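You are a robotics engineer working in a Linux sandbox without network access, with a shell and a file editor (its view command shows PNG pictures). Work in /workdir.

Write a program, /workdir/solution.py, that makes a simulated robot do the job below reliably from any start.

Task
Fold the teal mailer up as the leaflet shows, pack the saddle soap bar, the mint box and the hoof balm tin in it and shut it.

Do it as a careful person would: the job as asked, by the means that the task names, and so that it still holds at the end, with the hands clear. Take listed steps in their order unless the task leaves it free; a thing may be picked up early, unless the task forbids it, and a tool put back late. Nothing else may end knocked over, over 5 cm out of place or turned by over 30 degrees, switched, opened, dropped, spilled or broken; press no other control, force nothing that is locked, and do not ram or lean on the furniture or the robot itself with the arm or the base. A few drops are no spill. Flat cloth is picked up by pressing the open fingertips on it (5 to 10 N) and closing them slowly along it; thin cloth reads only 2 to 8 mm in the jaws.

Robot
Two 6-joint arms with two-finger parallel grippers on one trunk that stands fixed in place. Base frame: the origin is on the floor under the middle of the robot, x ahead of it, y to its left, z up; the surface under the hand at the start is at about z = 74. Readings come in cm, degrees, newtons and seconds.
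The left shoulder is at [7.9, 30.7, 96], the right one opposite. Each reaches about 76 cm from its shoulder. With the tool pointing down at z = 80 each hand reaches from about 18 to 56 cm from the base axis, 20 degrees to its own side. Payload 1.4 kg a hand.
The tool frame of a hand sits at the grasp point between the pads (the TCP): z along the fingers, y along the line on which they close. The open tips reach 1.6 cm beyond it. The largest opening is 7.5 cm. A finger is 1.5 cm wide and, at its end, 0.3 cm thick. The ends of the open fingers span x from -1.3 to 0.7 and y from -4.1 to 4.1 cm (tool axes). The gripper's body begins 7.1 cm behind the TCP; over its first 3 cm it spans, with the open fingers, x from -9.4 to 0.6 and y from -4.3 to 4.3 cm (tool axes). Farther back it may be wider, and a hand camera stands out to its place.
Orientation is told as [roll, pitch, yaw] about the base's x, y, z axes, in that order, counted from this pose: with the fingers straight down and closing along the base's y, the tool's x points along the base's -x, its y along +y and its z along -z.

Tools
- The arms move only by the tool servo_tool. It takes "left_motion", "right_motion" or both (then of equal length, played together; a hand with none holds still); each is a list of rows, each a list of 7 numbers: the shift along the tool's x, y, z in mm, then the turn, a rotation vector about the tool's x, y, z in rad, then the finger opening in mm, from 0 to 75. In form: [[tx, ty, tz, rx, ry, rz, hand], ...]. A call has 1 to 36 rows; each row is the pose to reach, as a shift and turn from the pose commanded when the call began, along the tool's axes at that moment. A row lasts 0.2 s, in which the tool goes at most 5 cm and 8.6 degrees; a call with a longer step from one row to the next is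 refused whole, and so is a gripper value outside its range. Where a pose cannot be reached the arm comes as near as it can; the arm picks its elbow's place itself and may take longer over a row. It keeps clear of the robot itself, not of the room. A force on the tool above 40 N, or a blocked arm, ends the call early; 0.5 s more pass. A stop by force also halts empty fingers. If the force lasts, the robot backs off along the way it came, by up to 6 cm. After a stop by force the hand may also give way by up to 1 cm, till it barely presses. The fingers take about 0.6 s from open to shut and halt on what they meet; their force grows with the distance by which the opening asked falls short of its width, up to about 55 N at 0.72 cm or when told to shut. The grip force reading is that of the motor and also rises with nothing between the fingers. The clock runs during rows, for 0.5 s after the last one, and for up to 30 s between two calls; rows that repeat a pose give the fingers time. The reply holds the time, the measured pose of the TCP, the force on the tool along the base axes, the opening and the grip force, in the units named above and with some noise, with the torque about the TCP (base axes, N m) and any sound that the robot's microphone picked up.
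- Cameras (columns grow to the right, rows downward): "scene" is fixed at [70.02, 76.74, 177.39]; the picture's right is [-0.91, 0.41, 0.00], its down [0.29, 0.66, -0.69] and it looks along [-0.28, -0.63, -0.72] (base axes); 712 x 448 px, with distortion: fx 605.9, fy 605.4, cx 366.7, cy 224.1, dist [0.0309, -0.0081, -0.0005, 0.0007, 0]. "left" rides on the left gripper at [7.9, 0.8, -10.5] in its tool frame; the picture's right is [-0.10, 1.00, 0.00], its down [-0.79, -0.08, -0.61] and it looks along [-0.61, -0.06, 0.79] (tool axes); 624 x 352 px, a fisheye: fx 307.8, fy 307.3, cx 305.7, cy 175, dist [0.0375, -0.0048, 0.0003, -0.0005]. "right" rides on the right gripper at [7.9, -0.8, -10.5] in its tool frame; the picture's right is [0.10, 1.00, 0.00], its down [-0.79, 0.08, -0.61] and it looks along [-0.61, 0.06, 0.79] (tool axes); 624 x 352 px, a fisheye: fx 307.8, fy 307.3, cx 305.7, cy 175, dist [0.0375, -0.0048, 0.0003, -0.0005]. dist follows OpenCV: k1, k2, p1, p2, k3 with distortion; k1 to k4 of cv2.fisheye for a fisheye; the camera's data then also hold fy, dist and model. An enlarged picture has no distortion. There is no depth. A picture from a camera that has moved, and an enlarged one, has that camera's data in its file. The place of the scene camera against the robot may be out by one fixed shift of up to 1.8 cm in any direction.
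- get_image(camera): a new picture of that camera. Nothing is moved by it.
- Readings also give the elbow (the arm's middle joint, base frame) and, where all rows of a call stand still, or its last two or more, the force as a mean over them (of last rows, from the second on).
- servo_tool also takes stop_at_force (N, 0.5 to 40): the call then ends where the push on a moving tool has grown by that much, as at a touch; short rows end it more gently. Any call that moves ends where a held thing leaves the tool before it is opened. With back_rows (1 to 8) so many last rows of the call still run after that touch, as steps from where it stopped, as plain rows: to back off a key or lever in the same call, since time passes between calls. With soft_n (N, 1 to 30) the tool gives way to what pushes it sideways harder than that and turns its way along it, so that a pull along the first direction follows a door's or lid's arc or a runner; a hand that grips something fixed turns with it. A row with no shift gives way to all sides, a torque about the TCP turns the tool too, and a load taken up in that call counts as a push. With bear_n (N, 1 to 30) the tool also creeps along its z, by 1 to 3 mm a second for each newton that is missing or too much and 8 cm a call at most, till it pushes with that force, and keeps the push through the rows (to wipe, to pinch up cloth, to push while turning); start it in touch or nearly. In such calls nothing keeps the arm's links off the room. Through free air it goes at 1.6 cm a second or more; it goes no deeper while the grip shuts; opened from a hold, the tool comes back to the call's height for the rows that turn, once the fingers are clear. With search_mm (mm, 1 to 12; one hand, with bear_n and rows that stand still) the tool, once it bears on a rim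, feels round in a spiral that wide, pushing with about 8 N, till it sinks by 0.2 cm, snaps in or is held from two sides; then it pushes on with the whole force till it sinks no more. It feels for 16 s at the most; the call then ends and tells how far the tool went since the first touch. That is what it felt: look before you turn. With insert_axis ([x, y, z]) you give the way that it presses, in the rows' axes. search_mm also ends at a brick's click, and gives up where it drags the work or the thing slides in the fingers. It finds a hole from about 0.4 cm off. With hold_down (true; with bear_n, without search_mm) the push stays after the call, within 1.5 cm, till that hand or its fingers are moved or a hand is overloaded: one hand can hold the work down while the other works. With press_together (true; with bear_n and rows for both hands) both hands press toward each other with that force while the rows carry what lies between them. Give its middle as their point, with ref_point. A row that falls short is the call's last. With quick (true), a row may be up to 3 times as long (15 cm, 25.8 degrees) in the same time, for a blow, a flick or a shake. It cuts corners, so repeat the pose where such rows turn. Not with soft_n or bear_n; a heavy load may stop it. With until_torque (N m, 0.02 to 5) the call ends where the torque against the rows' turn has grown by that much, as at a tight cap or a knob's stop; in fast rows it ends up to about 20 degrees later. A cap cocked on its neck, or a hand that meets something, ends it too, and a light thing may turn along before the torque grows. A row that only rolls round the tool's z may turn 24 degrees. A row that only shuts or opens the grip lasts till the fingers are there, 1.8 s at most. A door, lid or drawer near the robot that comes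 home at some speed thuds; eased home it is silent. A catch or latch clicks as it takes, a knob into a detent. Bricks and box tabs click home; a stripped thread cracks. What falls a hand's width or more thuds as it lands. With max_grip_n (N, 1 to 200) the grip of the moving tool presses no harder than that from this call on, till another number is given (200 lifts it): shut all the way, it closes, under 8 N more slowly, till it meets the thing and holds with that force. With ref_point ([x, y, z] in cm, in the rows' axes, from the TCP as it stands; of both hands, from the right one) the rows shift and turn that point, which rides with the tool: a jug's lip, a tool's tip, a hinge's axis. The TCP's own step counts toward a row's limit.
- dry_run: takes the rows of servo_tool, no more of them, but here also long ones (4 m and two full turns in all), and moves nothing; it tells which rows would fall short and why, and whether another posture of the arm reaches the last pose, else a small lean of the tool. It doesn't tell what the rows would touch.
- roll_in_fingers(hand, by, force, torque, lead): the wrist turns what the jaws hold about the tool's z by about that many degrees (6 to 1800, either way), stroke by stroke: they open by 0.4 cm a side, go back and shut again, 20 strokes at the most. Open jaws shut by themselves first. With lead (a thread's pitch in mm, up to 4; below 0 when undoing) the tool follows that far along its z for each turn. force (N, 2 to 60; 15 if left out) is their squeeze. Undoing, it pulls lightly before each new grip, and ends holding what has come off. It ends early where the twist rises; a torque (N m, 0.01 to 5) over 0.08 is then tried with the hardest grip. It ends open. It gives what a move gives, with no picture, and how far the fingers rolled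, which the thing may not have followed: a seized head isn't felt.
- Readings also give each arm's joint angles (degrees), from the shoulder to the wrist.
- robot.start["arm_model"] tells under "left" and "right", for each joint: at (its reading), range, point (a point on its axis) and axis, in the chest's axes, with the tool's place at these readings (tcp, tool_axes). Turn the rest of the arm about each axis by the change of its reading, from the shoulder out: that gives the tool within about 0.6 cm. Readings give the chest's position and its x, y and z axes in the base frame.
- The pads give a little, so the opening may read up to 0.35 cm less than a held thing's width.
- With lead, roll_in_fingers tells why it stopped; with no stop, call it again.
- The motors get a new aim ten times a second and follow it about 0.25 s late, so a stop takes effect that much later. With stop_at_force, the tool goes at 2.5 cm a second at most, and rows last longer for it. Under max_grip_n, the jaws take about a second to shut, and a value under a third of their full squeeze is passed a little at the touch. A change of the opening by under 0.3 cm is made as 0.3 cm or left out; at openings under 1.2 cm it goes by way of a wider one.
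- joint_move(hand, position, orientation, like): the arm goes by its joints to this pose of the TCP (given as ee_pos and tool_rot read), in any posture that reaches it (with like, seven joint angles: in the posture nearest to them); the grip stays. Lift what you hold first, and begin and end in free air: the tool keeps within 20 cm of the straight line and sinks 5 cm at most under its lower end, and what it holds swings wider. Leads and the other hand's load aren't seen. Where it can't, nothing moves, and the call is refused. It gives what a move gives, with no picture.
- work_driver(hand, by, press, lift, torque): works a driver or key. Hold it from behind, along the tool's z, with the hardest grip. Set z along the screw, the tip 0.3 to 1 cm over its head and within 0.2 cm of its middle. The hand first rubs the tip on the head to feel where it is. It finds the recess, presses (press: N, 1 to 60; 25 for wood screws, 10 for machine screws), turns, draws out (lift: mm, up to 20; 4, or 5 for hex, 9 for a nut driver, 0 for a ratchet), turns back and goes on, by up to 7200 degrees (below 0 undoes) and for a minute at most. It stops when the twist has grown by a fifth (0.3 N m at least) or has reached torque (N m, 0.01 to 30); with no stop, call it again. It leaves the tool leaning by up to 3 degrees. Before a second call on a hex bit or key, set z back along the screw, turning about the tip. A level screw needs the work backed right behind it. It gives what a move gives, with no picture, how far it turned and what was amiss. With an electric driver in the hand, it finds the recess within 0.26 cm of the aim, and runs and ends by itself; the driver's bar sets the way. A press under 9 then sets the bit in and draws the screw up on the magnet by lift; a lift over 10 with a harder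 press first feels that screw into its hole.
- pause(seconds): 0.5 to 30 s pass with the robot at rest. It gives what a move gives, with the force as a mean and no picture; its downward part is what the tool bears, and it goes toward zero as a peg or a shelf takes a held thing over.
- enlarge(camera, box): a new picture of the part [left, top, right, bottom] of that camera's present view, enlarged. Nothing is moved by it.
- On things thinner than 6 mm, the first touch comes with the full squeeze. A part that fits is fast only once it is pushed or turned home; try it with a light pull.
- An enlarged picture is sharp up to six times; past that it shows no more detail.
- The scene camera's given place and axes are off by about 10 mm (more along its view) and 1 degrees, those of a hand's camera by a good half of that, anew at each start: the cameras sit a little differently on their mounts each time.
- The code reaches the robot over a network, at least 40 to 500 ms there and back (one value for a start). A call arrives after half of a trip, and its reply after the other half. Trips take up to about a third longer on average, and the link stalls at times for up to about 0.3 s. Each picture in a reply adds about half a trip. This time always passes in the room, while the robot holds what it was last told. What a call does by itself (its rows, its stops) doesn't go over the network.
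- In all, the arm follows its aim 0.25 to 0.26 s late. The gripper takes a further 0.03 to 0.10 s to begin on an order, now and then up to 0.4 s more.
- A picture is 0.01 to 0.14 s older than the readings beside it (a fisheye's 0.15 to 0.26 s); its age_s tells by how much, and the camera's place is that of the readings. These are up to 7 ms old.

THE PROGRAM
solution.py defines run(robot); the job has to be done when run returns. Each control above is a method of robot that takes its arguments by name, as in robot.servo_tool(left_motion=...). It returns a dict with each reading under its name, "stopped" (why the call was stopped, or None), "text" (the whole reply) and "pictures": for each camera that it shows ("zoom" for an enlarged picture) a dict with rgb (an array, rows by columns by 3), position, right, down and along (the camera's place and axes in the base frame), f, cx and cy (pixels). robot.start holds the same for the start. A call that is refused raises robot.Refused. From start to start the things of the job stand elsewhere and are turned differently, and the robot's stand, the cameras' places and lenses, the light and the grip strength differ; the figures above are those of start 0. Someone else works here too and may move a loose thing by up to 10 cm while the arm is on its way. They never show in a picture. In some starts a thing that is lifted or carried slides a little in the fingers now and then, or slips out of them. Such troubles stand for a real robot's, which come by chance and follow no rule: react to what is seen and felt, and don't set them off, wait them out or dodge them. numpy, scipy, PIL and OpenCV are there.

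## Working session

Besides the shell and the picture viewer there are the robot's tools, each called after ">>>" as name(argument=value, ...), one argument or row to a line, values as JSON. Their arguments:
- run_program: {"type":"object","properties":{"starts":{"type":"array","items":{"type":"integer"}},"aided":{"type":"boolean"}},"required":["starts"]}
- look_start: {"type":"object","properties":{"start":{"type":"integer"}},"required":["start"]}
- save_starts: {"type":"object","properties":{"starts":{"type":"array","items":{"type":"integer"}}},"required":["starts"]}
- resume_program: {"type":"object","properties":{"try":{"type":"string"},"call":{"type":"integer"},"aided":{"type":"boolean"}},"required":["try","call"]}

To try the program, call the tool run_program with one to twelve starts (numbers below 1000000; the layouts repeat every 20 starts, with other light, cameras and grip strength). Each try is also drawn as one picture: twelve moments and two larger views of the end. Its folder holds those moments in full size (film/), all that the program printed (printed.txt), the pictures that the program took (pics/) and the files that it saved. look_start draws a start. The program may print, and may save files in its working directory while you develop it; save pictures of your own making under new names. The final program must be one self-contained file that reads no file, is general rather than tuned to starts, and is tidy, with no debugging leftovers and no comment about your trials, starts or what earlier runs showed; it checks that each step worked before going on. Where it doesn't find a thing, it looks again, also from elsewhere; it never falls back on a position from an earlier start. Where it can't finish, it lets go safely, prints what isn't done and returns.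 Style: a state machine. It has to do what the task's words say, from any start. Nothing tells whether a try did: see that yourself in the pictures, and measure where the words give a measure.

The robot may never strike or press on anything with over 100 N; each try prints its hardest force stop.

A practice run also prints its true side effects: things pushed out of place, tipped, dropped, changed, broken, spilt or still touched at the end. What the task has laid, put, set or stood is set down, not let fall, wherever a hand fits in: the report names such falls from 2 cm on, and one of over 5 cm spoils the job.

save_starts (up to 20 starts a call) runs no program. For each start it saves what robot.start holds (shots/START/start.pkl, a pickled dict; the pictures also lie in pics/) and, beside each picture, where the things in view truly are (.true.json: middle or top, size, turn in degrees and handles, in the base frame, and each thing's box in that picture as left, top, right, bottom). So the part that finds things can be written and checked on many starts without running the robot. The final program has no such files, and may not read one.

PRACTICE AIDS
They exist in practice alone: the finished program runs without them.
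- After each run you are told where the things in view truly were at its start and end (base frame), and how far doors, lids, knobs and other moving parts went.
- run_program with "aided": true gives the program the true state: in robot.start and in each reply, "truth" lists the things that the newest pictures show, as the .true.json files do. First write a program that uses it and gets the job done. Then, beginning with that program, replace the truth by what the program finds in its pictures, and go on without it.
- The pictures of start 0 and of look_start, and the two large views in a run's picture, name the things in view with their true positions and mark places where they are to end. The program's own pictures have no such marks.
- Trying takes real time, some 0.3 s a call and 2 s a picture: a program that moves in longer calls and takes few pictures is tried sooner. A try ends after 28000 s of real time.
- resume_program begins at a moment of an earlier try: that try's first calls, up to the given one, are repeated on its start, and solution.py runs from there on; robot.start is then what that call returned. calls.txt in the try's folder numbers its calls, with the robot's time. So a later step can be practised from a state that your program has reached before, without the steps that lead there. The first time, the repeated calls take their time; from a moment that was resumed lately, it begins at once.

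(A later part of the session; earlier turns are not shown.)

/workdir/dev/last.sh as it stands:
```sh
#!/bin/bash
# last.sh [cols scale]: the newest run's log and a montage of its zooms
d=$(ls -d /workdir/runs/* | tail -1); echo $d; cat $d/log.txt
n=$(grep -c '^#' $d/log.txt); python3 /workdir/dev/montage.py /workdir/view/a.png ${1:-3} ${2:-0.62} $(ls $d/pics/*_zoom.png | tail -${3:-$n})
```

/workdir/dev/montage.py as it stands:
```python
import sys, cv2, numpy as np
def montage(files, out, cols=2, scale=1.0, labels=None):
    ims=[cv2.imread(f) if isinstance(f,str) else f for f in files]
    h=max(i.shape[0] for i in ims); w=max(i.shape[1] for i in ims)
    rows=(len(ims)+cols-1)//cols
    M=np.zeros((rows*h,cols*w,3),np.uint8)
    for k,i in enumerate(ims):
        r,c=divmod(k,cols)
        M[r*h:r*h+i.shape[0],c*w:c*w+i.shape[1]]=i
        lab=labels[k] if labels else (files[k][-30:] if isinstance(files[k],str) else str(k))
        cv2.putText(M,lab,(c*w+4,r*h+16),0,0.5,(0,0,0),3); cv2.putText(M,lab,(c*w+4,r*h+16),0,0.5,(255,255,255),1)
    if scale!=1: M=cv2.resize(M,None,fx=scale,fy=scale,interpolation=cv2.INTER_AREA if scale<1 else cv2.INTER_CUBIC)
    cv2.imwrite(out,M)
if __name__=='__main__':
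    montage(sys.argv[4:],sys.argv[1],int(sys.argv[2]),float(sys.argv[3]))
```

```bash
cd /workdir; cat src/a_base.py src/c_rig.py
```

```text
"""Folds the teal mailer, packs the soap, the mint box and the tin in it and shuts it.

Lengths are in cm, angles in degrees, forces in N. The mailer's frame has its origin on the table
under the middle of the base, X to the right, Y toward the lid and Z up.
"""
import re
from collections import namedtuple

import cv2
import numpy as np
from scipy.optimize import least_squares
from scipy.spatial.transform import Rotation

TABLE = 74.0
HANDS = ('left', 'right')
SIDE = {'left': -1, 'right': 1}
OTHER = {'left': 'right', 'right': 'left'}
EX, EY, EZ = np.eye(3)


class Setback(Exception):
    """A step did not work out; it may be tried again after a new look."""


# ---------------------------------------------------------------- geometry

def vec(*values):
    return np.array(values, float)


def unit(v):
    return np.asarray(v, float) / (np.linalg.norm(v, axis=-1, keepdims=True) + 1e-12)


def sind(angle):
    return np.sin(np.radians(angle))


def cosd(angle):
    return np.cos(np.radians(angle))


def wrap(angle, period=360):
    return (angle + period / 2) % period - period / 2


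def rotvec(v):
    return Rotation.from_rotvec(v, degrees=True).as_matrix()


def logrot(R):
    return Rotation.from_matrix(R).as_rotvec(degrees=True)


def rot(axis, angle):
    return rotvec(np.multiply.outer(angle, axis))


DOWN = np.diag([-1.0, 1.0, -1.0])


def tool(yaw=0.0, lean=(0.0, 0.0)):
    """Attitude in the mailer's frame. At yaw 0 the camera is at the front and the fingers close
    along X; lean tells by how many degrees the tips then point toward X and Y."""
    return rotvec([lean[1], -lean[0], 0]) @ rot(EZ, yaw + 90) @ DOWN


# ---------------------------------------------------------------- arms

JOINT_LOW = vec(-148, -88, 2, -88, 2, -118)
JOINT_HIGH = vec(173, 118, 175, 88, 178, 118)
STIFFNESS = np.radians(vec(80, 80, 80, 10, 10, 10))     # N m per degree
DEAD_BAND = vec(0.38, 1.15, 0.87, 0.85, 0.9, 0.9)       # by so much friction holds a joint back
DROOP = vec(0, 0.1, 0.14, 0.1, 0, 0)
BACKLASH = vec(0.2, 0.12, 0.06, 0.1, 0.1, 0.08)
UPPER_ARM, FOREARM, WRIST_LINK, HAND_LINK = 26.4, vec(24.5, 0, 6), 7.4, vec(4.4, 0, 16.63)
LINK_MASSES = vec(1.3, 1.0, 0.45, 0.4, 0.6)
FLANGE = np.array([[0, 0, 1.0], [0, 1, 0], [-1, 0, 0]])
TIP = vec(0, 0, 1.6)

Chain = namedtuple('Chain', 'tcp R origins axes')


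def arm_base(side):
    return vec(6, -30 * side, 96)


def forward(side, q):
    """The tool's pose and each joint's origin and axis for angles q (..., 6)."""
    q1, q2, q3, q4, q5, q6 = np.moveaxis(np.asarray(q, float), -1, 0)
    R1 = rot(EZ, side * q1)
    R3 = R1 @ rot(EY, q2 + q3 - 90)
    R4 = R3 @ rot(EY, q4)
    R5 = R4 @ rot(EZ, -side * (q5 - 90))
    R = R5 @ rot(EX, side * q6) @ FLANGE
    shoulder = arm_base(side) + 2 * R1[..., 0]
    elbow = shoulder + UPPER_ARM * (R1 @ rot(EY, q2))[..., 2]
    knuckle = elbow + R3 @ FOREARM
    wrist = knuckle + WRIST_LINK * R4[..., 0]
    origins = [shoulder - 2 * R1[..., 0], shoulder, elbow, knuckle, wrist, wrist]
    axes = [side * R1[..., 2], R1[..., 1], R1[..., 1], R1[..., 1], -side * R4[..., 2], side * R5[..., 0]]
    return Chain(wrist + R @ HAND_LINK, R, np.stack(origins, -2), np.stack(axes, -2))


def inverse(side, tcp, R):
    """Joint angles for a pose of the tool, and their least distance from a limit (below 0: out of reach)."""
    wrist = tcp - R @ HAND_LINK - arm_base(side)
    swing = np.degrees(np.arctan2(wrist[1], wrist[0]))
    pitch, yaw, roll = Rotation.from_matrix(rot(EZ, -swing) @ R @ FLANGE.T).as_euler('YZX', degrees=True)
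    out = np.hypot(*wrist[:2]) - 2 - WRIST_LINK * cosd(pitch)
    up = wrist[2] + WRIST_LINK * sind(pitch)
    span, fore = np.hypot(out, up), np.linalg.norm(FOREARM)

    def corner(a, b, c):
        return np.degrees(np.arccos(np.clip((a * a + b * b - c * c) / (2 * a * b), -1, 1)))

    q2 = 90 - np.degrees(np.arctan2(up, out)) - corner(UPPER_ARM, span, fore)
    q3 = 180 - corner(UPPER_ARM, fore, span) + np.degrees(np.arctan2(FOREARM[2], FOREARM[0]))
    q = vec(side * swing, q2, q3, pitch - q2 - q3 + 90, 90 - side * yaw, side * roll)
    return q, min((q - JOINT_LOW).min(), (JOINT_HIGH - q).min(), 4 * (UPPER_ARM + fore - span - 0.5))


def joint_torques(chain, point, force):
    """N m at each joint for a force at a point."""
    return (chain.axes * np.cross(point - chain.origins, force)).sum(-1) / 100


def weight_torques(chain):
    _, shoulder, elbow, knuckle, wrist, _ = chain.origins
    centres = [(shoulder + elbow) / 2, (elbow + knuckle) / 2, knuckle, wrist, wrist + 8 * chain.R[:, 2]]
    return sum(joint_torques(chain, centre, -9.81 * mass * EZ) * (np.arange(6) <= last)
               for centre, mass, last in zip(centres, LINK_MASSES, (1, 2, 2, 3, 5)))


class Arm:
    """What lies between an arm's readings and its true pose: joint offsets, sag and the camera's seat."""

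    PRIOR = np.r_[np.zeros(6), 0, 0.1, 0.3, 0.3, 0.3, 0, np.zeros(6)]
    SPREAD = np.r_[1, 1, 1.5, 3, 3, 3, 1e-3, 0.15, 0.3, 0.5, 0.5, 1e-3, 0.4, 0.4, 0.4, 0.7, 0.7, 0.7]

    def __init__(self, hand, start):
        self.side = SIDE[hand]
        self.errors = self.PRIOR.copy()
        chain, picture = forward(self.side, read_joints(start, hand)), start['pictures'][hand]
        self.seat = chain.R.T @ (picture['position'] - chain.tcp), chain.R.T @ picture_axes(picture)

    def deviation(self, q, lead):
        sag = self.errors[6:12] * weight_torques(forward(self.side, q))
        return self.errors[:6] + sag - BACKLASH * lead / DEAD_BAND

    def camera(self, q_true):
        chain = forward(self.side, q_true)
        position, axes = self.seat[0] + self.errors[12:15], self.seat[1] @ rotvec(self.errors[15:])
        return chain.tcp + chain.R @ position, chain.R @ axes


def read_joints(reply, hand):
    return np.array(reply[hand + '_joint angles'], float)[[0, 1, 3, 4, 5, 6]]


def picture_axes(picture):
    return Rotation.from_matrix(np.stack([picture[k] for k in ('right', 'down', 'along')], 1)).as_matrix()




# ---------------------------------------------------------------- motion

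Pose = namedtuple('Pose', 'tip R gap push at', defaults=(0.0, np.zeros(3), TIP))
Pose.__doc__ = """Place of the point between the fingertips, attitude, opening, and the push on the work
with the point of the tool where it acts."""

ROW_SHIFT, ROW_TURN, ROWS_IN_CALL = 4.8, 8.2, 36


def between(a, b, part):
    R = rotvec(part * logrot(b.R @ a.R.T)) @ a.R
    return Pose(a.tip + part * (b.tip - a.tip), R, *(x + part * (y - x) for x, y in zip(a[2:], b[2:])))


def turn_between(a, b):
    return np.linalg.norm(logrot(a @ b.T))


def read_pose(reply, hand, gap):
    R = Rotation.from_euler('xyz', reply[hand + '_tool_rot'], degrees=True).as_matrix() @ DOWN
    return Pose(vec(*reply[hand + '_ee_pos']), R, gap)


class Hand(Arm):
    """Turns wanted poses and pushes into aims for the soft, sticky joints."""

    def __init__(self, hand, start):
        super().__init__(hand, start)
        self.name = hand
        self.take_over(start, min(start[hand + '_finger_gap'], 7.5))

    def take_over(self, reply, gap):
        """Goes on from where the arm is read to be, as at the start and after a stop."""
        self.aim, self.lead = read_pose(reply, self.name, gap), np.zeros(6)
        self.pose = self.measured(reply)._replace(gap=gap)
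        self.q = self.joints(self.pose)[0]

    def measured(self, reply):
        q = read_joints(reply, self.name)
        chain = forward(self.side, q + self.deviation(q, self.lead))
        return Pose(chain.tcp + chain.R @ TIP, chain.R, reply[self.name + '_finger_gap'])

    def joints(self, pose):
        return inverse(self.side, pose.tip - pose.R @ TIP, pose.R)

    def reaches(self, *poses, margin=6):
        return all(self.joints(pose)[1] >= margin for pose in poses)

    def aim_at(self, pose):
        """The pose of the TCP to ask for, so that the tool takes up this pose and pushes as it tells."""
        q = self.joints(pose)[0]
        self.lead = np.clip(self.lead + 6 * (q - self.q), -DEAD_BAND, DEAD_BAND)
        self.q, self.pose = q, pose
        chain = forward(self.side, q)
        give = joint_torques(chain, chain.tcp + chain.R @ pose.at, pose.push) / STIFFNESS
        q = np.clip(q - self.deviation(q, self.lead) + self.lead - DROOP + give, JOINT_LOW, JOINT_HIGH)
        return Pose(*forward(self.side, q)[:2], pose.gap)

    def row(self, aim):
        shift, turn = self.aim.R.T @ (aim.tip - self.aim.tip), logrot(self.aim.R.T @ aim.R)
        return [*map(float, np.r_[10 * shift, np.radians(turn), np.clip(10 * aim.gap, 0, 75)])]


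class Rig:
    """Both arms and their cameras."""

    def __init__(self, robot):
        self.robot, self.reply = robot, robot.start
        self.hands = {hand: Hand(hand, robot.start) for hand in HANDS}
        self.sounds, self.adrift = [], True

    def move(self, paths, speed=2.5, turn=5.0, rest=0, **options):
        """Takes each hand through its poses, in straight lines and in step with the other hand.
        speed and turn are per row of 0.2 s; rest rows at the end let the arm catch up."""
        legs = max(map(len, paths.values()))
        paths = {hand: [self.hands[hand].pose, *path] + path[-1:] * (legs - len(path)) for hand, path in paths.items()}
        steps = {hand: [] for hand in paths}
        for leg in range(legs):
            ends = {hand: path[leg:leg + 2] for hand, path in paths.items()}
            count = int(np.ceil(max(max(np.linalg.norm(b.tip - a.tip) / speed, turn_between(a.R, b.R) / turn,
                                        np.linalg.norm(b.push - a.push) / 2.5, abs(b.gap - a.gap) / speed / 2, 0.5)
                                    for a, b in ends.values())))
            for hand, (a, b) in ends.items():
                steps[hand] += [between(a, b, (i + 1) / count) for i in range(count)]
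        self.play({hand: poses + poses[-1:] * rest for hand, poses in steps.items()}, **options)

    def play(self, steps, **options):
        if not all(self.hands[hand].reaches(*poses, margin=-1) for hand, poses in steps.items()):
            raise Setback('a pose is out of reach')
        aims = [{hand: self.hands[hand].aim_at(pose) for hand, pose in zip(steps, poses)}
                for poses in zip(*steps.values())]
        while aims:
            aims = self.send(aims, options)

    def send(self, aims, options):
        """Sends as many of the aims as fit into one call and gives those that are still to go."""
        before = {hand: arm.aim for hand, arm in self.hands.items()}
        rows, last = [], before
        for aim in aims:
            count = 1 + int(max(max(np.linalg.norm(pose.tip - last[hand].tip) / ROW_SHIFT,
                                    turn_between(pose.R, last[hand].R) / ROW_TURN) for hand, pose in aim.items()))
            rows += [{hand: between(last[hand], pose, (i + 1) / count) for hand, pose in aim.items()}
                     for i in range(count)]
            last = aim
        sent = rows[:ROWS_IN_CALL]
        self.note(self.robot.servo_tool(**options, **{hand + '_motion': [self.hands[hand].row(row[hand]) for row in sent]
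                                                      for hand in sent[0]}))
        for hand, aim in sent[-1].items():
            self.hands[hand].aim = aim
        trouble = self.reply['stopped'] or ('short by' in self.reply['text'] and 'an arm fell short')
        if not trouble:
            return rows[ROWS_IN_CALL:]
        self.adrift = True
        row = re.search(r'row (\d+)', trouble)
        if row and 'left the tool' in trouble:
            for hand, arm in self.hands.items():
                arm.aim = read_pose(self.reply, hand, arm.aim.gap)
            return [{**before, **aim} for aim in rows[min(int(row[1]), len(sent)) - 1:]]
        for arm in self.hands.values():
            arm.take_over(self.reply, arm.aim.gap)
        raise Setback(trouble)

    def note(self, reply):
        self.reply = reply
        self.sounds += [line for line in reply['text'].splitlines() if 'click' in line.lower()]

    def wait(self, seconds=0.5):
        self.note(self.robot.pause(seconds=seconds))

    def at(self, hand):
        return self.hands[hand].measured(self.reply)

    def view(self, hand, picture=None):
        picture = picture or self.robot.get_image(camera=hand)['pictures'][hand]
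        arm = self.hands[hand]
        R = picture_axes(picture) @ arm.seat[1].T
        q = inverse(arm.side, picture['position'] - R @ arm.seat[0], R)[0]
        return View(hand, picture, q, arm.lead, arm.camera(q + arm.deviation(q, arm.lead)))
```

>>> resume_program(
  try="017_start7",
  call=41,
  aided=true,
)

```text
start 7: the program ran to its end; ended at 147 s after 25 calls; force stops 0; side effects: prize box is still touched; prize box right dust is still touched; prize box flap is still touched; prize box left dust is still touched; picture: runs/049_start7/film.png
truly, at the start (base frame, cm): teal mailer middle [38.3, -1.0, 74.1], turned -90.0 degrees; saddle soap bar middle [64.7, 21.2, 74.9], turned -48.0 degrees; teal mailer inside top [38.7, -1.0, 74.3], turned -90.0 degrees; mint box middle [52.5, 30.1, 74.8], turned 78.0 degrees; hoof balm tin middle [36.5, -51.7, 74.9], turned 162.0 degrees; teal mailer right front ear middle [30.0, -12.2, 74.1], turned to -0.0 degrees (shut 90.0, open 0.0); teal mailer right outer wall middle [38.2, -13.5, 74.1], turned to -0.0 degrees (shut 90.0, open 0.0); teal mailer right wall top middle [38.2, -17.0, 74.1], turned to -0.0 degrees (shut 90.0, open 0.0); teal mailer left front ear middle [30.2, 10.3, 74.1], turned to -0.0 degrees (shut 90.0, open 0.0); teal mailer front wall middle [30.0, -1.0, 74.1], turned to 0.0 degrees (shut 90.0, open 0.0); teal mailer right inner wall middle [38.2, -20.4, 74.1], turned to -0.0 degrees (shut 90.0, open 0.0); teal mailer left outer wall middle [38.3, 11.5, 74.1], turned to -0.0 degrees (shut 90.0, open 0.0); teal mailer left wall top middle [38.3, 15.0, 74.1], turned to -0.0 degrees (shut 90.0, open 0.0); teal mailer left inner wall middle [38.4, 18.4, 74.1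], turned to -0.0 degrees (shut 90.0, open 0.0); teal mailer right back ear middle [46.4, -12.3, 74.1], turned to 0.0 degrees (shut 90.0, open 0.0); teal mailer left back ear middle [46.5, 10.2, 74.1], turned to 0.0 degrees (shut 90.0, open 0.0)
truly, at the end (base frame, cm): teal mailer middle [32.8, -1.4, 74.3], turned -161.0 degrees; saddle soap bar middle [64.7, 21.2, 74.9], turned -48.0 degrees; teal mailer inside top [32.9, -1.8, 74.5], turned -161.0 degrees; mint box middle [52.5, 30.1, 74.8], turned 78.0 degrees; hoof balm tin middle [36.5, -51.7, 74.9], turned 162.0 degrees; teal mailer right lid wing middle [26.2, -13.1, 85.2], turned to -23.5 degrees (shut 90.0, open 0.0); teal mailer left back ear middle [45.5, -3.6, 76.9], turned to -2.8 degrees (shut 90.0, open 0.0); teal mailer left outer wall middle [44.6, 2.7, 74.3], turned to 3.3 degrees (shut 90.0, open 0.0); teal mailer right back ear middle [24.3, -11.0, 77.3], turned to 0.0 degrees (shut 90.0, open 0.0); teal mailer back wall middle [34.9, -7.3, 77.3], turned to 69.5 degrees (shut 90.0, open 0.0); teal mailer left wall top middle [47.9, 3.9, 74.4], turned to 1.2 degrees (shut 90.0, open 0.0); teal mailer left lid wing middle [45.5, -5.5, 85.0], turned to -2.9 degrees (shut 90.0, open 0.0); teal mailer left front ear middle [40.8, 9.8, 75.2], turned to 1.3 degrees (shut 90.0, open 0.0); teal mailer lid middle [35.6, -8.9, 85.2], turned to 13.9 degrees (shut 90.0, open 0.0); teal mailer right outer wall middle [21.0, -5.6, 74.5], turned to -0.3 degrees (shut 90.0, open 0.0); teal mailer left inner wall middle [51.0, 5.0, 74.7], turned to 1.2 degrees (shut 90.0, open 0.0)
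truly, parts that move: teal mailer right front ear turns from 90 (shut) to 0 (open) degrees: -0 at the start, -0.8 to -0 on the way, 0 at the end; teal mailer right outer wall turns from 90 (shut) to 0 (open) degrees: -0 at the start, -0.4 to 3 on the way, -0.3 at the end; teal mailer right wall top turns from 90 (shut) to 0 (open) degrees: -0 at the start, -0 to -0 on the way, -0 at the end; teal mailer left front ear turns from 90 (shut) to 0 (open) degrees: -0 at the start, -0 to 11.6 on the way, 1.3 at the end; teal mailer front wall turns from 90 (shut) to 0 (open) degrees: 0 at the start, 0 to 54.5 on the way, 12.5 at the end; teal mailer right inner wall turns from 90 (shut) to 0 (open) degrees: -0 at the start, -0 to -0 on the way, -0 at the end; teal mailer left outer wall turns from 90 (shut) to 0 (open) degrees: -0 at the start, -0 to 14.5 on the way, 3.3 at the end; teal mailer left wall top turns from 90 (shut) to 0 (open) degrees: -0 at the start, -0 to 3.2 on the way, 1.2 at the end
```

```bash
cd /workdir; dev/last.sh 5 0.42; cat src/b_model.py
```

```text
/workdir/runs/049_start7
#42 t80  M(38.3,-1.0,-90) tilt0  ? back,lid,tuck
#50 t104 wing M(38.3,-1.0,-90) tilt0 rw=5 ? front
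#61 t136 tipped M(37.7,-8.6,-103) tilt13 front=19 back=2 lid=3 lfe=1 lo=6 lt=3 li=3 rw=30 ? tuck
saved tipped call 61
#65 t144 held M(32.4,-7.4,-133) tilt7 front~19 back=74 lid=1 lfe=6 lbe=-6 lw=1 lo=7 lt=1 li~3 ? front,tuck
   ! 66 None ["right hand out of reach, approached as far as the arm can: row 8 (row 8: the arm would meet the robot's body; short by 0.4 cm and 1.0 degrees)"]
.tip - 1.2 * EY),
    ~~~~~~~^^^^^^^^^^^^^^^^^^^^^^^^^^^^^^^^^^^^^^^^^^^^^^^^^^^^^^^^^^^^^^^^^^^^^^^^^^^^^^^^^^^^^^^^^^^^^^^^^
            speed=1.2, rest=1)
            ^^^^^^^^^^^^^^^^^^
  File "solution.py", line 914, in go
    super().go(hand,*poses,**o)
    ~~~~~~~~~~^^^^^^^^^^^^^^^^^
  File "solution.py", line 612, in go
    self.rig.move({hand: [self.placed(hand, pose) for pose in poses]}, **options)
    ~~~~~~~~~~~~~^^^^^^^^^^^^^^^^^^^^^^^^^^^^^^^^^^^^^^^^^^^^^^^^^^^^^^^^^^^^^^^^
  File "solution.py", line 525, in move
    self.play({hand: poses + poses[-1:] * rest for hand, poses in steps.items()}, **options)
    ~~~~~~~~~^^^^^^^^^^^^^^^^^^^^^^^^^^^^^^^^^^^^^^^^^^^^^^^^^^^^^^^^^^^^^^^^^^^^^^^^^^^^^^^
  File "solution.py", line 533, in play
    aims = self.send(aims, options)
  File "solution.py", line 561, in send
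    raise Setback(trouble)
<run_path>.Setback: an arm fell short

# ---------------------------------------------------------------- the mailer

CARD = 0.27
HALF_WIDTH, HALF_DEPTH, HEIGHT = 9.33, 5.15, 6.3
EAR_HINGE, EAR_END = 8.99, 13.58
WING_HINGE, WING_END = 8.21, 13.5
FRONT_END, LID_HINGE, TUCK_HINGE, TUCK_END = 11.39, 11.44, 21.48, 27.12
TOP_HINGE, INNER_HINGE, INNER_END = 15.63, 16.3, 22.23

Panel = namedtuple('Panel', 'parent pivot axis outline')


def mailer_panels():
    """The blank's panels, parents first, with their outlines as they lie flat."""
    panels = {}

    def add(name, parent, pivot, axis, outline):
        panels[name] = Panel(parent, vec(*pivot, CARD / 2), vec(*axis, 0), np.array(outline, float))

    def both(half):
        return half + [(-x, y) for x, y in half[::-1]]

    add('base', None, (0, 0), (1, 0), both([(HALF_WIDTH, -HALF_DEPTH), (HALF_WIDTH, HALF_DEPTH)]))
    add('front', 'base', (0, -HALF_DEPTH), (-1, 0),
        both([(0.3, -10.34), (0.8, -10.6), (1.12, -FRONT_END), (EAR_HINGE, -FRONT_END), (EAR_HINGE, -HALF_DEPTH)]))
    add('back', 'base', (0, HALF_DEPTH), (1, 0), both([(EAR_HINGE, HALF_DEPTH), (EAR_HINGE, LID_HINGE)]))
    add('lid', 'back', (0, LID_HINGE), (1, 0), both([(WING_HINGE, LID_HINGE), (WING_HINGE, TUCK_HINGE)]))
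    add('tuck', 'lid', (0, TUCK_HINGE), (1, 0),
        both([(7.68, TUCK_HINGE), (7.68, 24.9), (7.52, 25.75), (7.0, 26.52), (6.28, 26.98), (5.5, TUCK_END)]))
    ear = [(EAR_HINGE, 5.5), (13.2, 5.5), (EAR_END, 5.88), (EAR_END, 9.62), (11.15, 11.04), (EAR_HINGE, 11.18)]
    flaps = [
        ('front ear', 'front', EAR_HINGE, [(x, -y) for x, y in ear[::-1]]),
        ('back ear', 'back', EAR_HINGE, ear),
        ('wing', 'lid', WING_HINGE, [(WING_HINGE, 11.78), (9.43, 12.02), (10.68, 12.72), (11.78, 13.7),
                                     (12.8, 14.95), (WING_END, 16), (WING_END, 18.8), (WING_HINGE, 20.78)]),
        ('outer', 'base', HALF_WIDTH, [(HALF_WIDTH, -HALF_DEPTH), (9.8, -5.28), (TOP_HINGE, -5.28),
                                       (TOP_HINGE, 5.28), (9.8, 5.28), (HALF_WIDTH, HALF_DEPTH)]),
        ('top', '{} outer', TOP_HINGE, [(TOP_HINGE, -4.86), (INNER_HINGE, -4.83),
                                        (INNER_HINGE, 4.83), (TOP_HINGE, 4.86)]),
        ('inner', '{} top', INNER_HINGE, [(INNER_HINGE, -4.83), (INNER_END, -4.5),
                                          (INNER_END, 4.5), (INNER_HINGE, 4.83)])]
    for hand, side in SIDE.items():
        for name, parent, hinge, outline in flaps:
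            add(f'{hand} {name}', parent.format(hand), (side * hinge, 0), (0, -side),
                [(side * x, y) for x, y in outline[::side]])
    return panels


PANELS = mailer_panels()
NAMES = list(PANELS)
CHART_SCALE, CHART_HALF = 40, 30


def panel_chart():
    """A raster of the flat blank that holds each panel's number, and -1 beside the card."""
    chart = np.full((2 * CHART_HALF * CHART_SCALE,) * 2, -1, np.int16)
    for number, panel in reversed(list(enumerate(PANELS.values()))):
        cv2.fillPoly(chart, [np.round((panel.outline + CHART_HALF) * CHART_SCALE).astype(np.int32)], number)
    return chart


CHART = panel_chart()


def panel_at(points):
    cell = np.clip((points[..., :2] + CHART_HALF) * CHART_SCALE + 0.5, 0, len(CHART) - 1).astype(int)
    return CHART[cell[..., 1], cell[..., 0]]


def rim_samples(step=0.45):
    """Points on both faces along all panels' rims: panel number, place on the flat blank, direction."""
    rows = []
    for number, panel in enumerate(PANELS.values()):
        for a, b in zip(panel.outline, np.roll(panel.outline, -1, 0)):
            count = int(np.linalg.norm(b - a) / step)
            rows += [(number, *(a + (b - a) * (i + 0.5) / count), z, *unit(b - a), 0)
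                     for i in range(count) for z in (0, CARD)]
    rows = np.array(rows)
    rows = rows[(np.abs(rows[:, 1]) < INNER_END - 0.1) | (np.abs(rows[:, 2]) > 1.3)]      # the tabs are white
    return rows[:, 0].astype(int), rows[:, 1:4], rows[:, 4:]


RIM_PANEL, RIM_POINT, RIM_DIRECTION = rim_samples()


class Mailer:
    """The mailer's place on the table (x, y, yaw) and the angle of each crease."""

    def __init__(self, values):
        self.values = {**dict.fromkeys(NAMES[1:], 0.0), **values}
        self.R, self.origin = rot(EZ, self['yaw']), vec(self['x'], self['y'], TABLE)
        frames = {}
        for name, panel in PANELS.items():
            R, t = frames.get(panel.parent, (self.R, self.origin))
            fold = rot(panel.axis, self[name]) if panel.parent else np.eye(3)
            frames[name] = R @ fold, t + R @ (panel.pivot - fold @ panel.pivot)
        self.turns, self.shifts = (np.array(part) for part in zip(*frames.values()))

    def __getitem__(self, key):
        return self.values[key]

    def but(self, changes):
        return Mailer({**self.values, **changes})

    def world(self, point):
        return self.origin + np.asarray(point, float) @ self.R.T

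    def local(self, point):
        return (point - self.origin) @ self.R

    def place(self, numbers, points):
        """Where points of the flat blank, each on its panel, now are in the room."""
        return np.einsum('...ij,...j->...i', self.turns[numbers], points) + self.shifts[numbers]

    def cast(self, eye, rays):
        """For each ray: the distance to the card, and whether it meets a teal face there and not a cut edge."""
        eyes = np.einsum('pi,pij->pj', eye - self.shifts, self.turns)[:, None]
        rays = np.einsum('ni,pij->pnj', rays, self.turns)
        faces = (vec(0, CARD)[:, None, None] - eyes[..., 2]) / (rays[..., 2] + 1e-9)
        near, far = faces.min(0), faces.max(0)
        first, second = (panel_at(eyes + rays * t[..., None]) for t in (near, far))
        own = np.arange(len(NAMES))[:, None]
        distance = np.where(first == own, near, np.where(second == own, far, np.inf))
        distance[near <= 0] = np.inf
        hit, column = distance.argmin(0), np.arange(rays.shape[1])
        distance = distance[hit, column]
        return distance, np.isfinite(distance) & (first[hit, column] >= 0)


# ---------------------------------------------------------------- pictures

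class View:
    """A hand camera's picture with the camera's pose and the joint readings that go with it."""

    def __init__(self, hand, picture, q, lead, pose):
        self.hand, self.q, self.lead = hand, q, lead
        self.eye, self.axes = pose
        self.focal, self.centre = vec(picture['f'], picture['fy']), vec(picture['cx'], picture['cy'])
        self.lens = np.r_[np.asarray(picture['dist'])[::-1], 1]
        self.rgb = np.asarray(picture['rgb'])
        colour = self.rgb.astype(np.float32)
        red, green, blue = np.moveaxis(colour, -1, 0)
        bright = colour.mean(-1)
        self.teal = ((green + blue) / 2 - red) / (bright + 20)
        grey = (np.ptp(cv2.blur(colour, (3, 3)), axis=-1) < 0.2 * bright + 8) & (bright < 130)
        robot = cv2.morphologyEx(grey.astype(np.uint8), cv2.MORPH_OPEN, np.ones((5, 5), np.uint8))
        self.hidden = cv2.dilate(robot, np.ones((7, 7), np.uint8)).astype(np.float32)

    def project(self, points, pose=None):
        eye, axes = pose or (self.eye, self.axes)
        p = (points - eye) @ axes
        off = np.linalg.norm(p[..., :2], axis=-1, keepdims=True) + 1e-9
        angle = np.minimum(np.arctan2(off, p[..., 2:]), 1.6)
        return self.centre + self.focal * p[..., :2] / off * angle * np.polyval(self.lens, angle ** 2)

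    def rays(self, pixels):
        p = (pixels - self.centre) / self.focal
        off = angle = np.linalg.norm(p, axis=-1, keepdims=True) + 1e-9
        for _ in range(5):
            angle = off / np.polyval(self.lens, np.minimum(angle, 1.6) ** 2)
        return np.concatenate([p / off * np.sin(angle), np.cos(angle)], -1) @ self.axes.T


def sample(image, pixels, outside=np.nan):
    pixels = np.ascontiguousarray(pixels, np.float32)
    return cv2.remap(image, pixels, None, cv2.INTER_LINEAR, borderMode=cv2.BORDER_CONSTANT, borderValue=outside)


Edges = namedtuple('Edges', 'index target normal offset found')


def match_edges(view, mailer, reach, chosen=None):
    """Where the teal ends in the picture, within reach pixels of each rim point that should show it."""
    index = np.arange(len(RIM_PANEL)) if chosen is None else np.flatnonzero(chosen)
    points = mailer.place(RIM_PANEL[index], RIM_POINT[index])
    pixels = view.project(points)
    along = view.project(mailer.place(RIM_PANEL[index], RIM_POINT[index] + 0.1 * RIM_DIRECTION[index])) - pixels
    normal = unit(along)[:, ::-1] * [1, -1]
    sides = np.concatenate([pixels - 0.7 * normal, pixels + 0.7 * normal])
    distance, teal = (part.reshape(2, -1) for part in mailer.cast(view.eye, view.rays(sides)))
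    keep = (teal[0] != teal[1]) & (distance.min(0) > np.linalg.norm(points - view.eye, axis=1) - 0.6)
    keep &= (sample(view.hidden, pixels[None], 1)[0] < 0.5) & (np.linalg.norm(along, axis=1) > 0.2)
    index, pixels, normal = index[keep], pixels[keep], (normal * np.where(teal[:1].T, 1, -1))[keep]
    if not len(index):
        return Edges(index, pixels, normal, np.zeros(0), np.zeros(0, bool))
    steps = np.arange(-reach - 2.5, reach + 2.6, 0.5)
    profile = np.nan_to_num(sample(view.teal, pixels[:, None] + normal[:, None] * steps[:, None]))
    drop = profile[:, :-4] - profile[:, 4:]
    score = np.where(profile[:, :-10] > 0.2, drop[:, 3:-3], 0) * (1 - 0.3 * np.abs(steps[5:-5]) / reach)
    best, row = score.argmax(1), np.arange(len(index))
    before, peak, after = (drop[row, best + k] for k in (2, 3, 4))
    offset = steps[5:-5][best] + 0.25 * np.clip((before - after) / np.minimum(before - 2 * peak + after, -1e-6), -2, 2)
    return Edges(index, pixels + normal * offset[:, None], normal, offset, score[row, best] > 0.1)


def edge_errors(view, mailer, edges, pose=None):
    pixels = view.project(mailer.place(RIM_PANEL[edges.index], RIM_POINT[edges.index]), pose)
    return ((pixels - edges.target) * edges.normal).sum(1)[edges.found]


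def robust_step(errors, x, spread, scale):
    """Two reweighted Gauss-Newton steps on errors(x), with x held near 0 by its spread; also x's information."""
    for _ in range(2):
        error = errors(x)
        jacobian = np.stack([(errors(x + step) - error) / 0.01 for step in 0.01 * np.eye(len(x))], 1)
        weighted = jacobian.T / (1 + (error / scale) ** 2) / (4 * scale) ** 2
        information = weighted @ jacobian
        x = x - np.linalg.solve(information + np.diag(spread ** -2.0), weighted @ error + x / spread ** 2)
    return x, information


def nudged(pose, x):
    return pose[0] + x[:3], rotvec(x[3:]) @ pose[1]


def fit_camera(view, mailer):
    """Moves the view's camera till the mailer fits its picture; gives the count of edge points that agree."""
    start, x = (view.eye, view.axes), np.zeros(6)
    for reach in (36, 28, 20, 14, 9, 5, 3, 2):
        edges = match_edges(view, mailer, reach)
        x, view.information = robust_step(lambda y: edge_errors(view, mailer, edges, nudged(start, y)),
                                          x, vec(2, 2, 2, 5, 5, 5), max(reach / 4, 0.6))
        view.eye, view.axes = nudged(start, x)
    agree = (np.abs(edge_errors(view, mailer, edges)) < 1.2).sum()
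    return agree if agree > 0.7 * len(edges.index) else 0


MAP_X, MAP_Y = np.arange(0, 90, 0.5), np.arange(-75, 75, 0.5)
MAP_POINTS = np.stack([*np.meshgrid(MAP_X, MAP_Y), np.full((len(MAP_Y), len(MAP_X)), TABLE)], -1)


def search_blank(views):
    """The flat blank's rough place, by sliding its shape over the pictures as laid on the table."""
    evidence = 0
    for view in views:
        pixels = view.project(MAP_POINTS)
        evidence = evidence + np.clip(5 * sample(view.teal, pixels, 0), -1, 1) * (sample(view.hidden, pixels, 1) < 0.5)
    evidence = np.pad(evidence.astype(np.float32), 60)
    grid = np.stack([*np.meshgrid(*[np.arange(-60, 61) * 0.5] * 2), np.zeros((121, 121))], -1)
    results = []
    for yaw in range(-180, 180, 4):
        shape = (panel_at(grid @ rot(EZ, yaw)) >= 0).astype(np.float32)
        scores = cv2.matchTemplate(evidence, 2 * shape - cv2.dilate(shape, np.ones((13, 13))), cv2.TM_CCORR)
        _, score, _, (column, row) = cv2.minMaxLoc(scores)
        results.append((score / shape.sum(), MAP_X[column], MAP_Y[row], yaw))
    score, x, y, yaw = max(results)
    return Mailer({'x': x, 'y': y, 'yaw': yaw}) if score > 0.3 else None


def calibrate(arms, views, mailer):
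    """Fits both arms' errors and the blank's place to views whose cameras were fitted to that blank.
    Gives the blank and each view's misfit; the views' cameras are moved along with the blank."""
    whiten = [np.linalg.cholesky(np.linalg.inv(np.linalg.inv(view.information + 1e-3 * np.eye(6))
                                               + np.diag(vec(0.05, 0.05, 0.05, 0.12, 0.12, 0.12) ** 2))).T
              for view in views]
    seen = [(mailer.local(view.eye), mailer.R.T @ view.axes) for view in views]

    def misfits(x):
        for arm, errors in zip(arms.values(), x[3:].reshape(2, -1)):
            arm.errors = Arm.PRIOR + errors * Arm.SPREAD
        origin, R, rows = vec(x[0], x[1], TABLE), rot(EZ, x[2]), []
        for view, (eye, axes), weight in zip(views, seen, whiten):
            arm = arms[view.hand]
            view.eye, view.axes = origin + R @ eye, R @ axes
            eye, axes = arm.camera(view.q + arm.deviation(view.q, view.lead))
            rows.append(weight @ np.r_[eye - view.eye, logrot(axes @ view.axes.T)])
        return np.array(rows)

    first = np.r_[mailer['x'], mailer['y'], mailer['yaw'],
                  np.ravel([(arm.errors - Arm.PRIOR) / Arm.SPREAD for arm in arms.values()])]
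    x = least_squares(lambda y: np.r_[misfits(y).ravel(), y[3:]], first, method='lm', ftol=1e-4).x
    return mailer.but({'x': x[0], 'y': x[1], 'yaw': x[2]}), np.sqrt((misfits(x) ** 2).mean(1))
```

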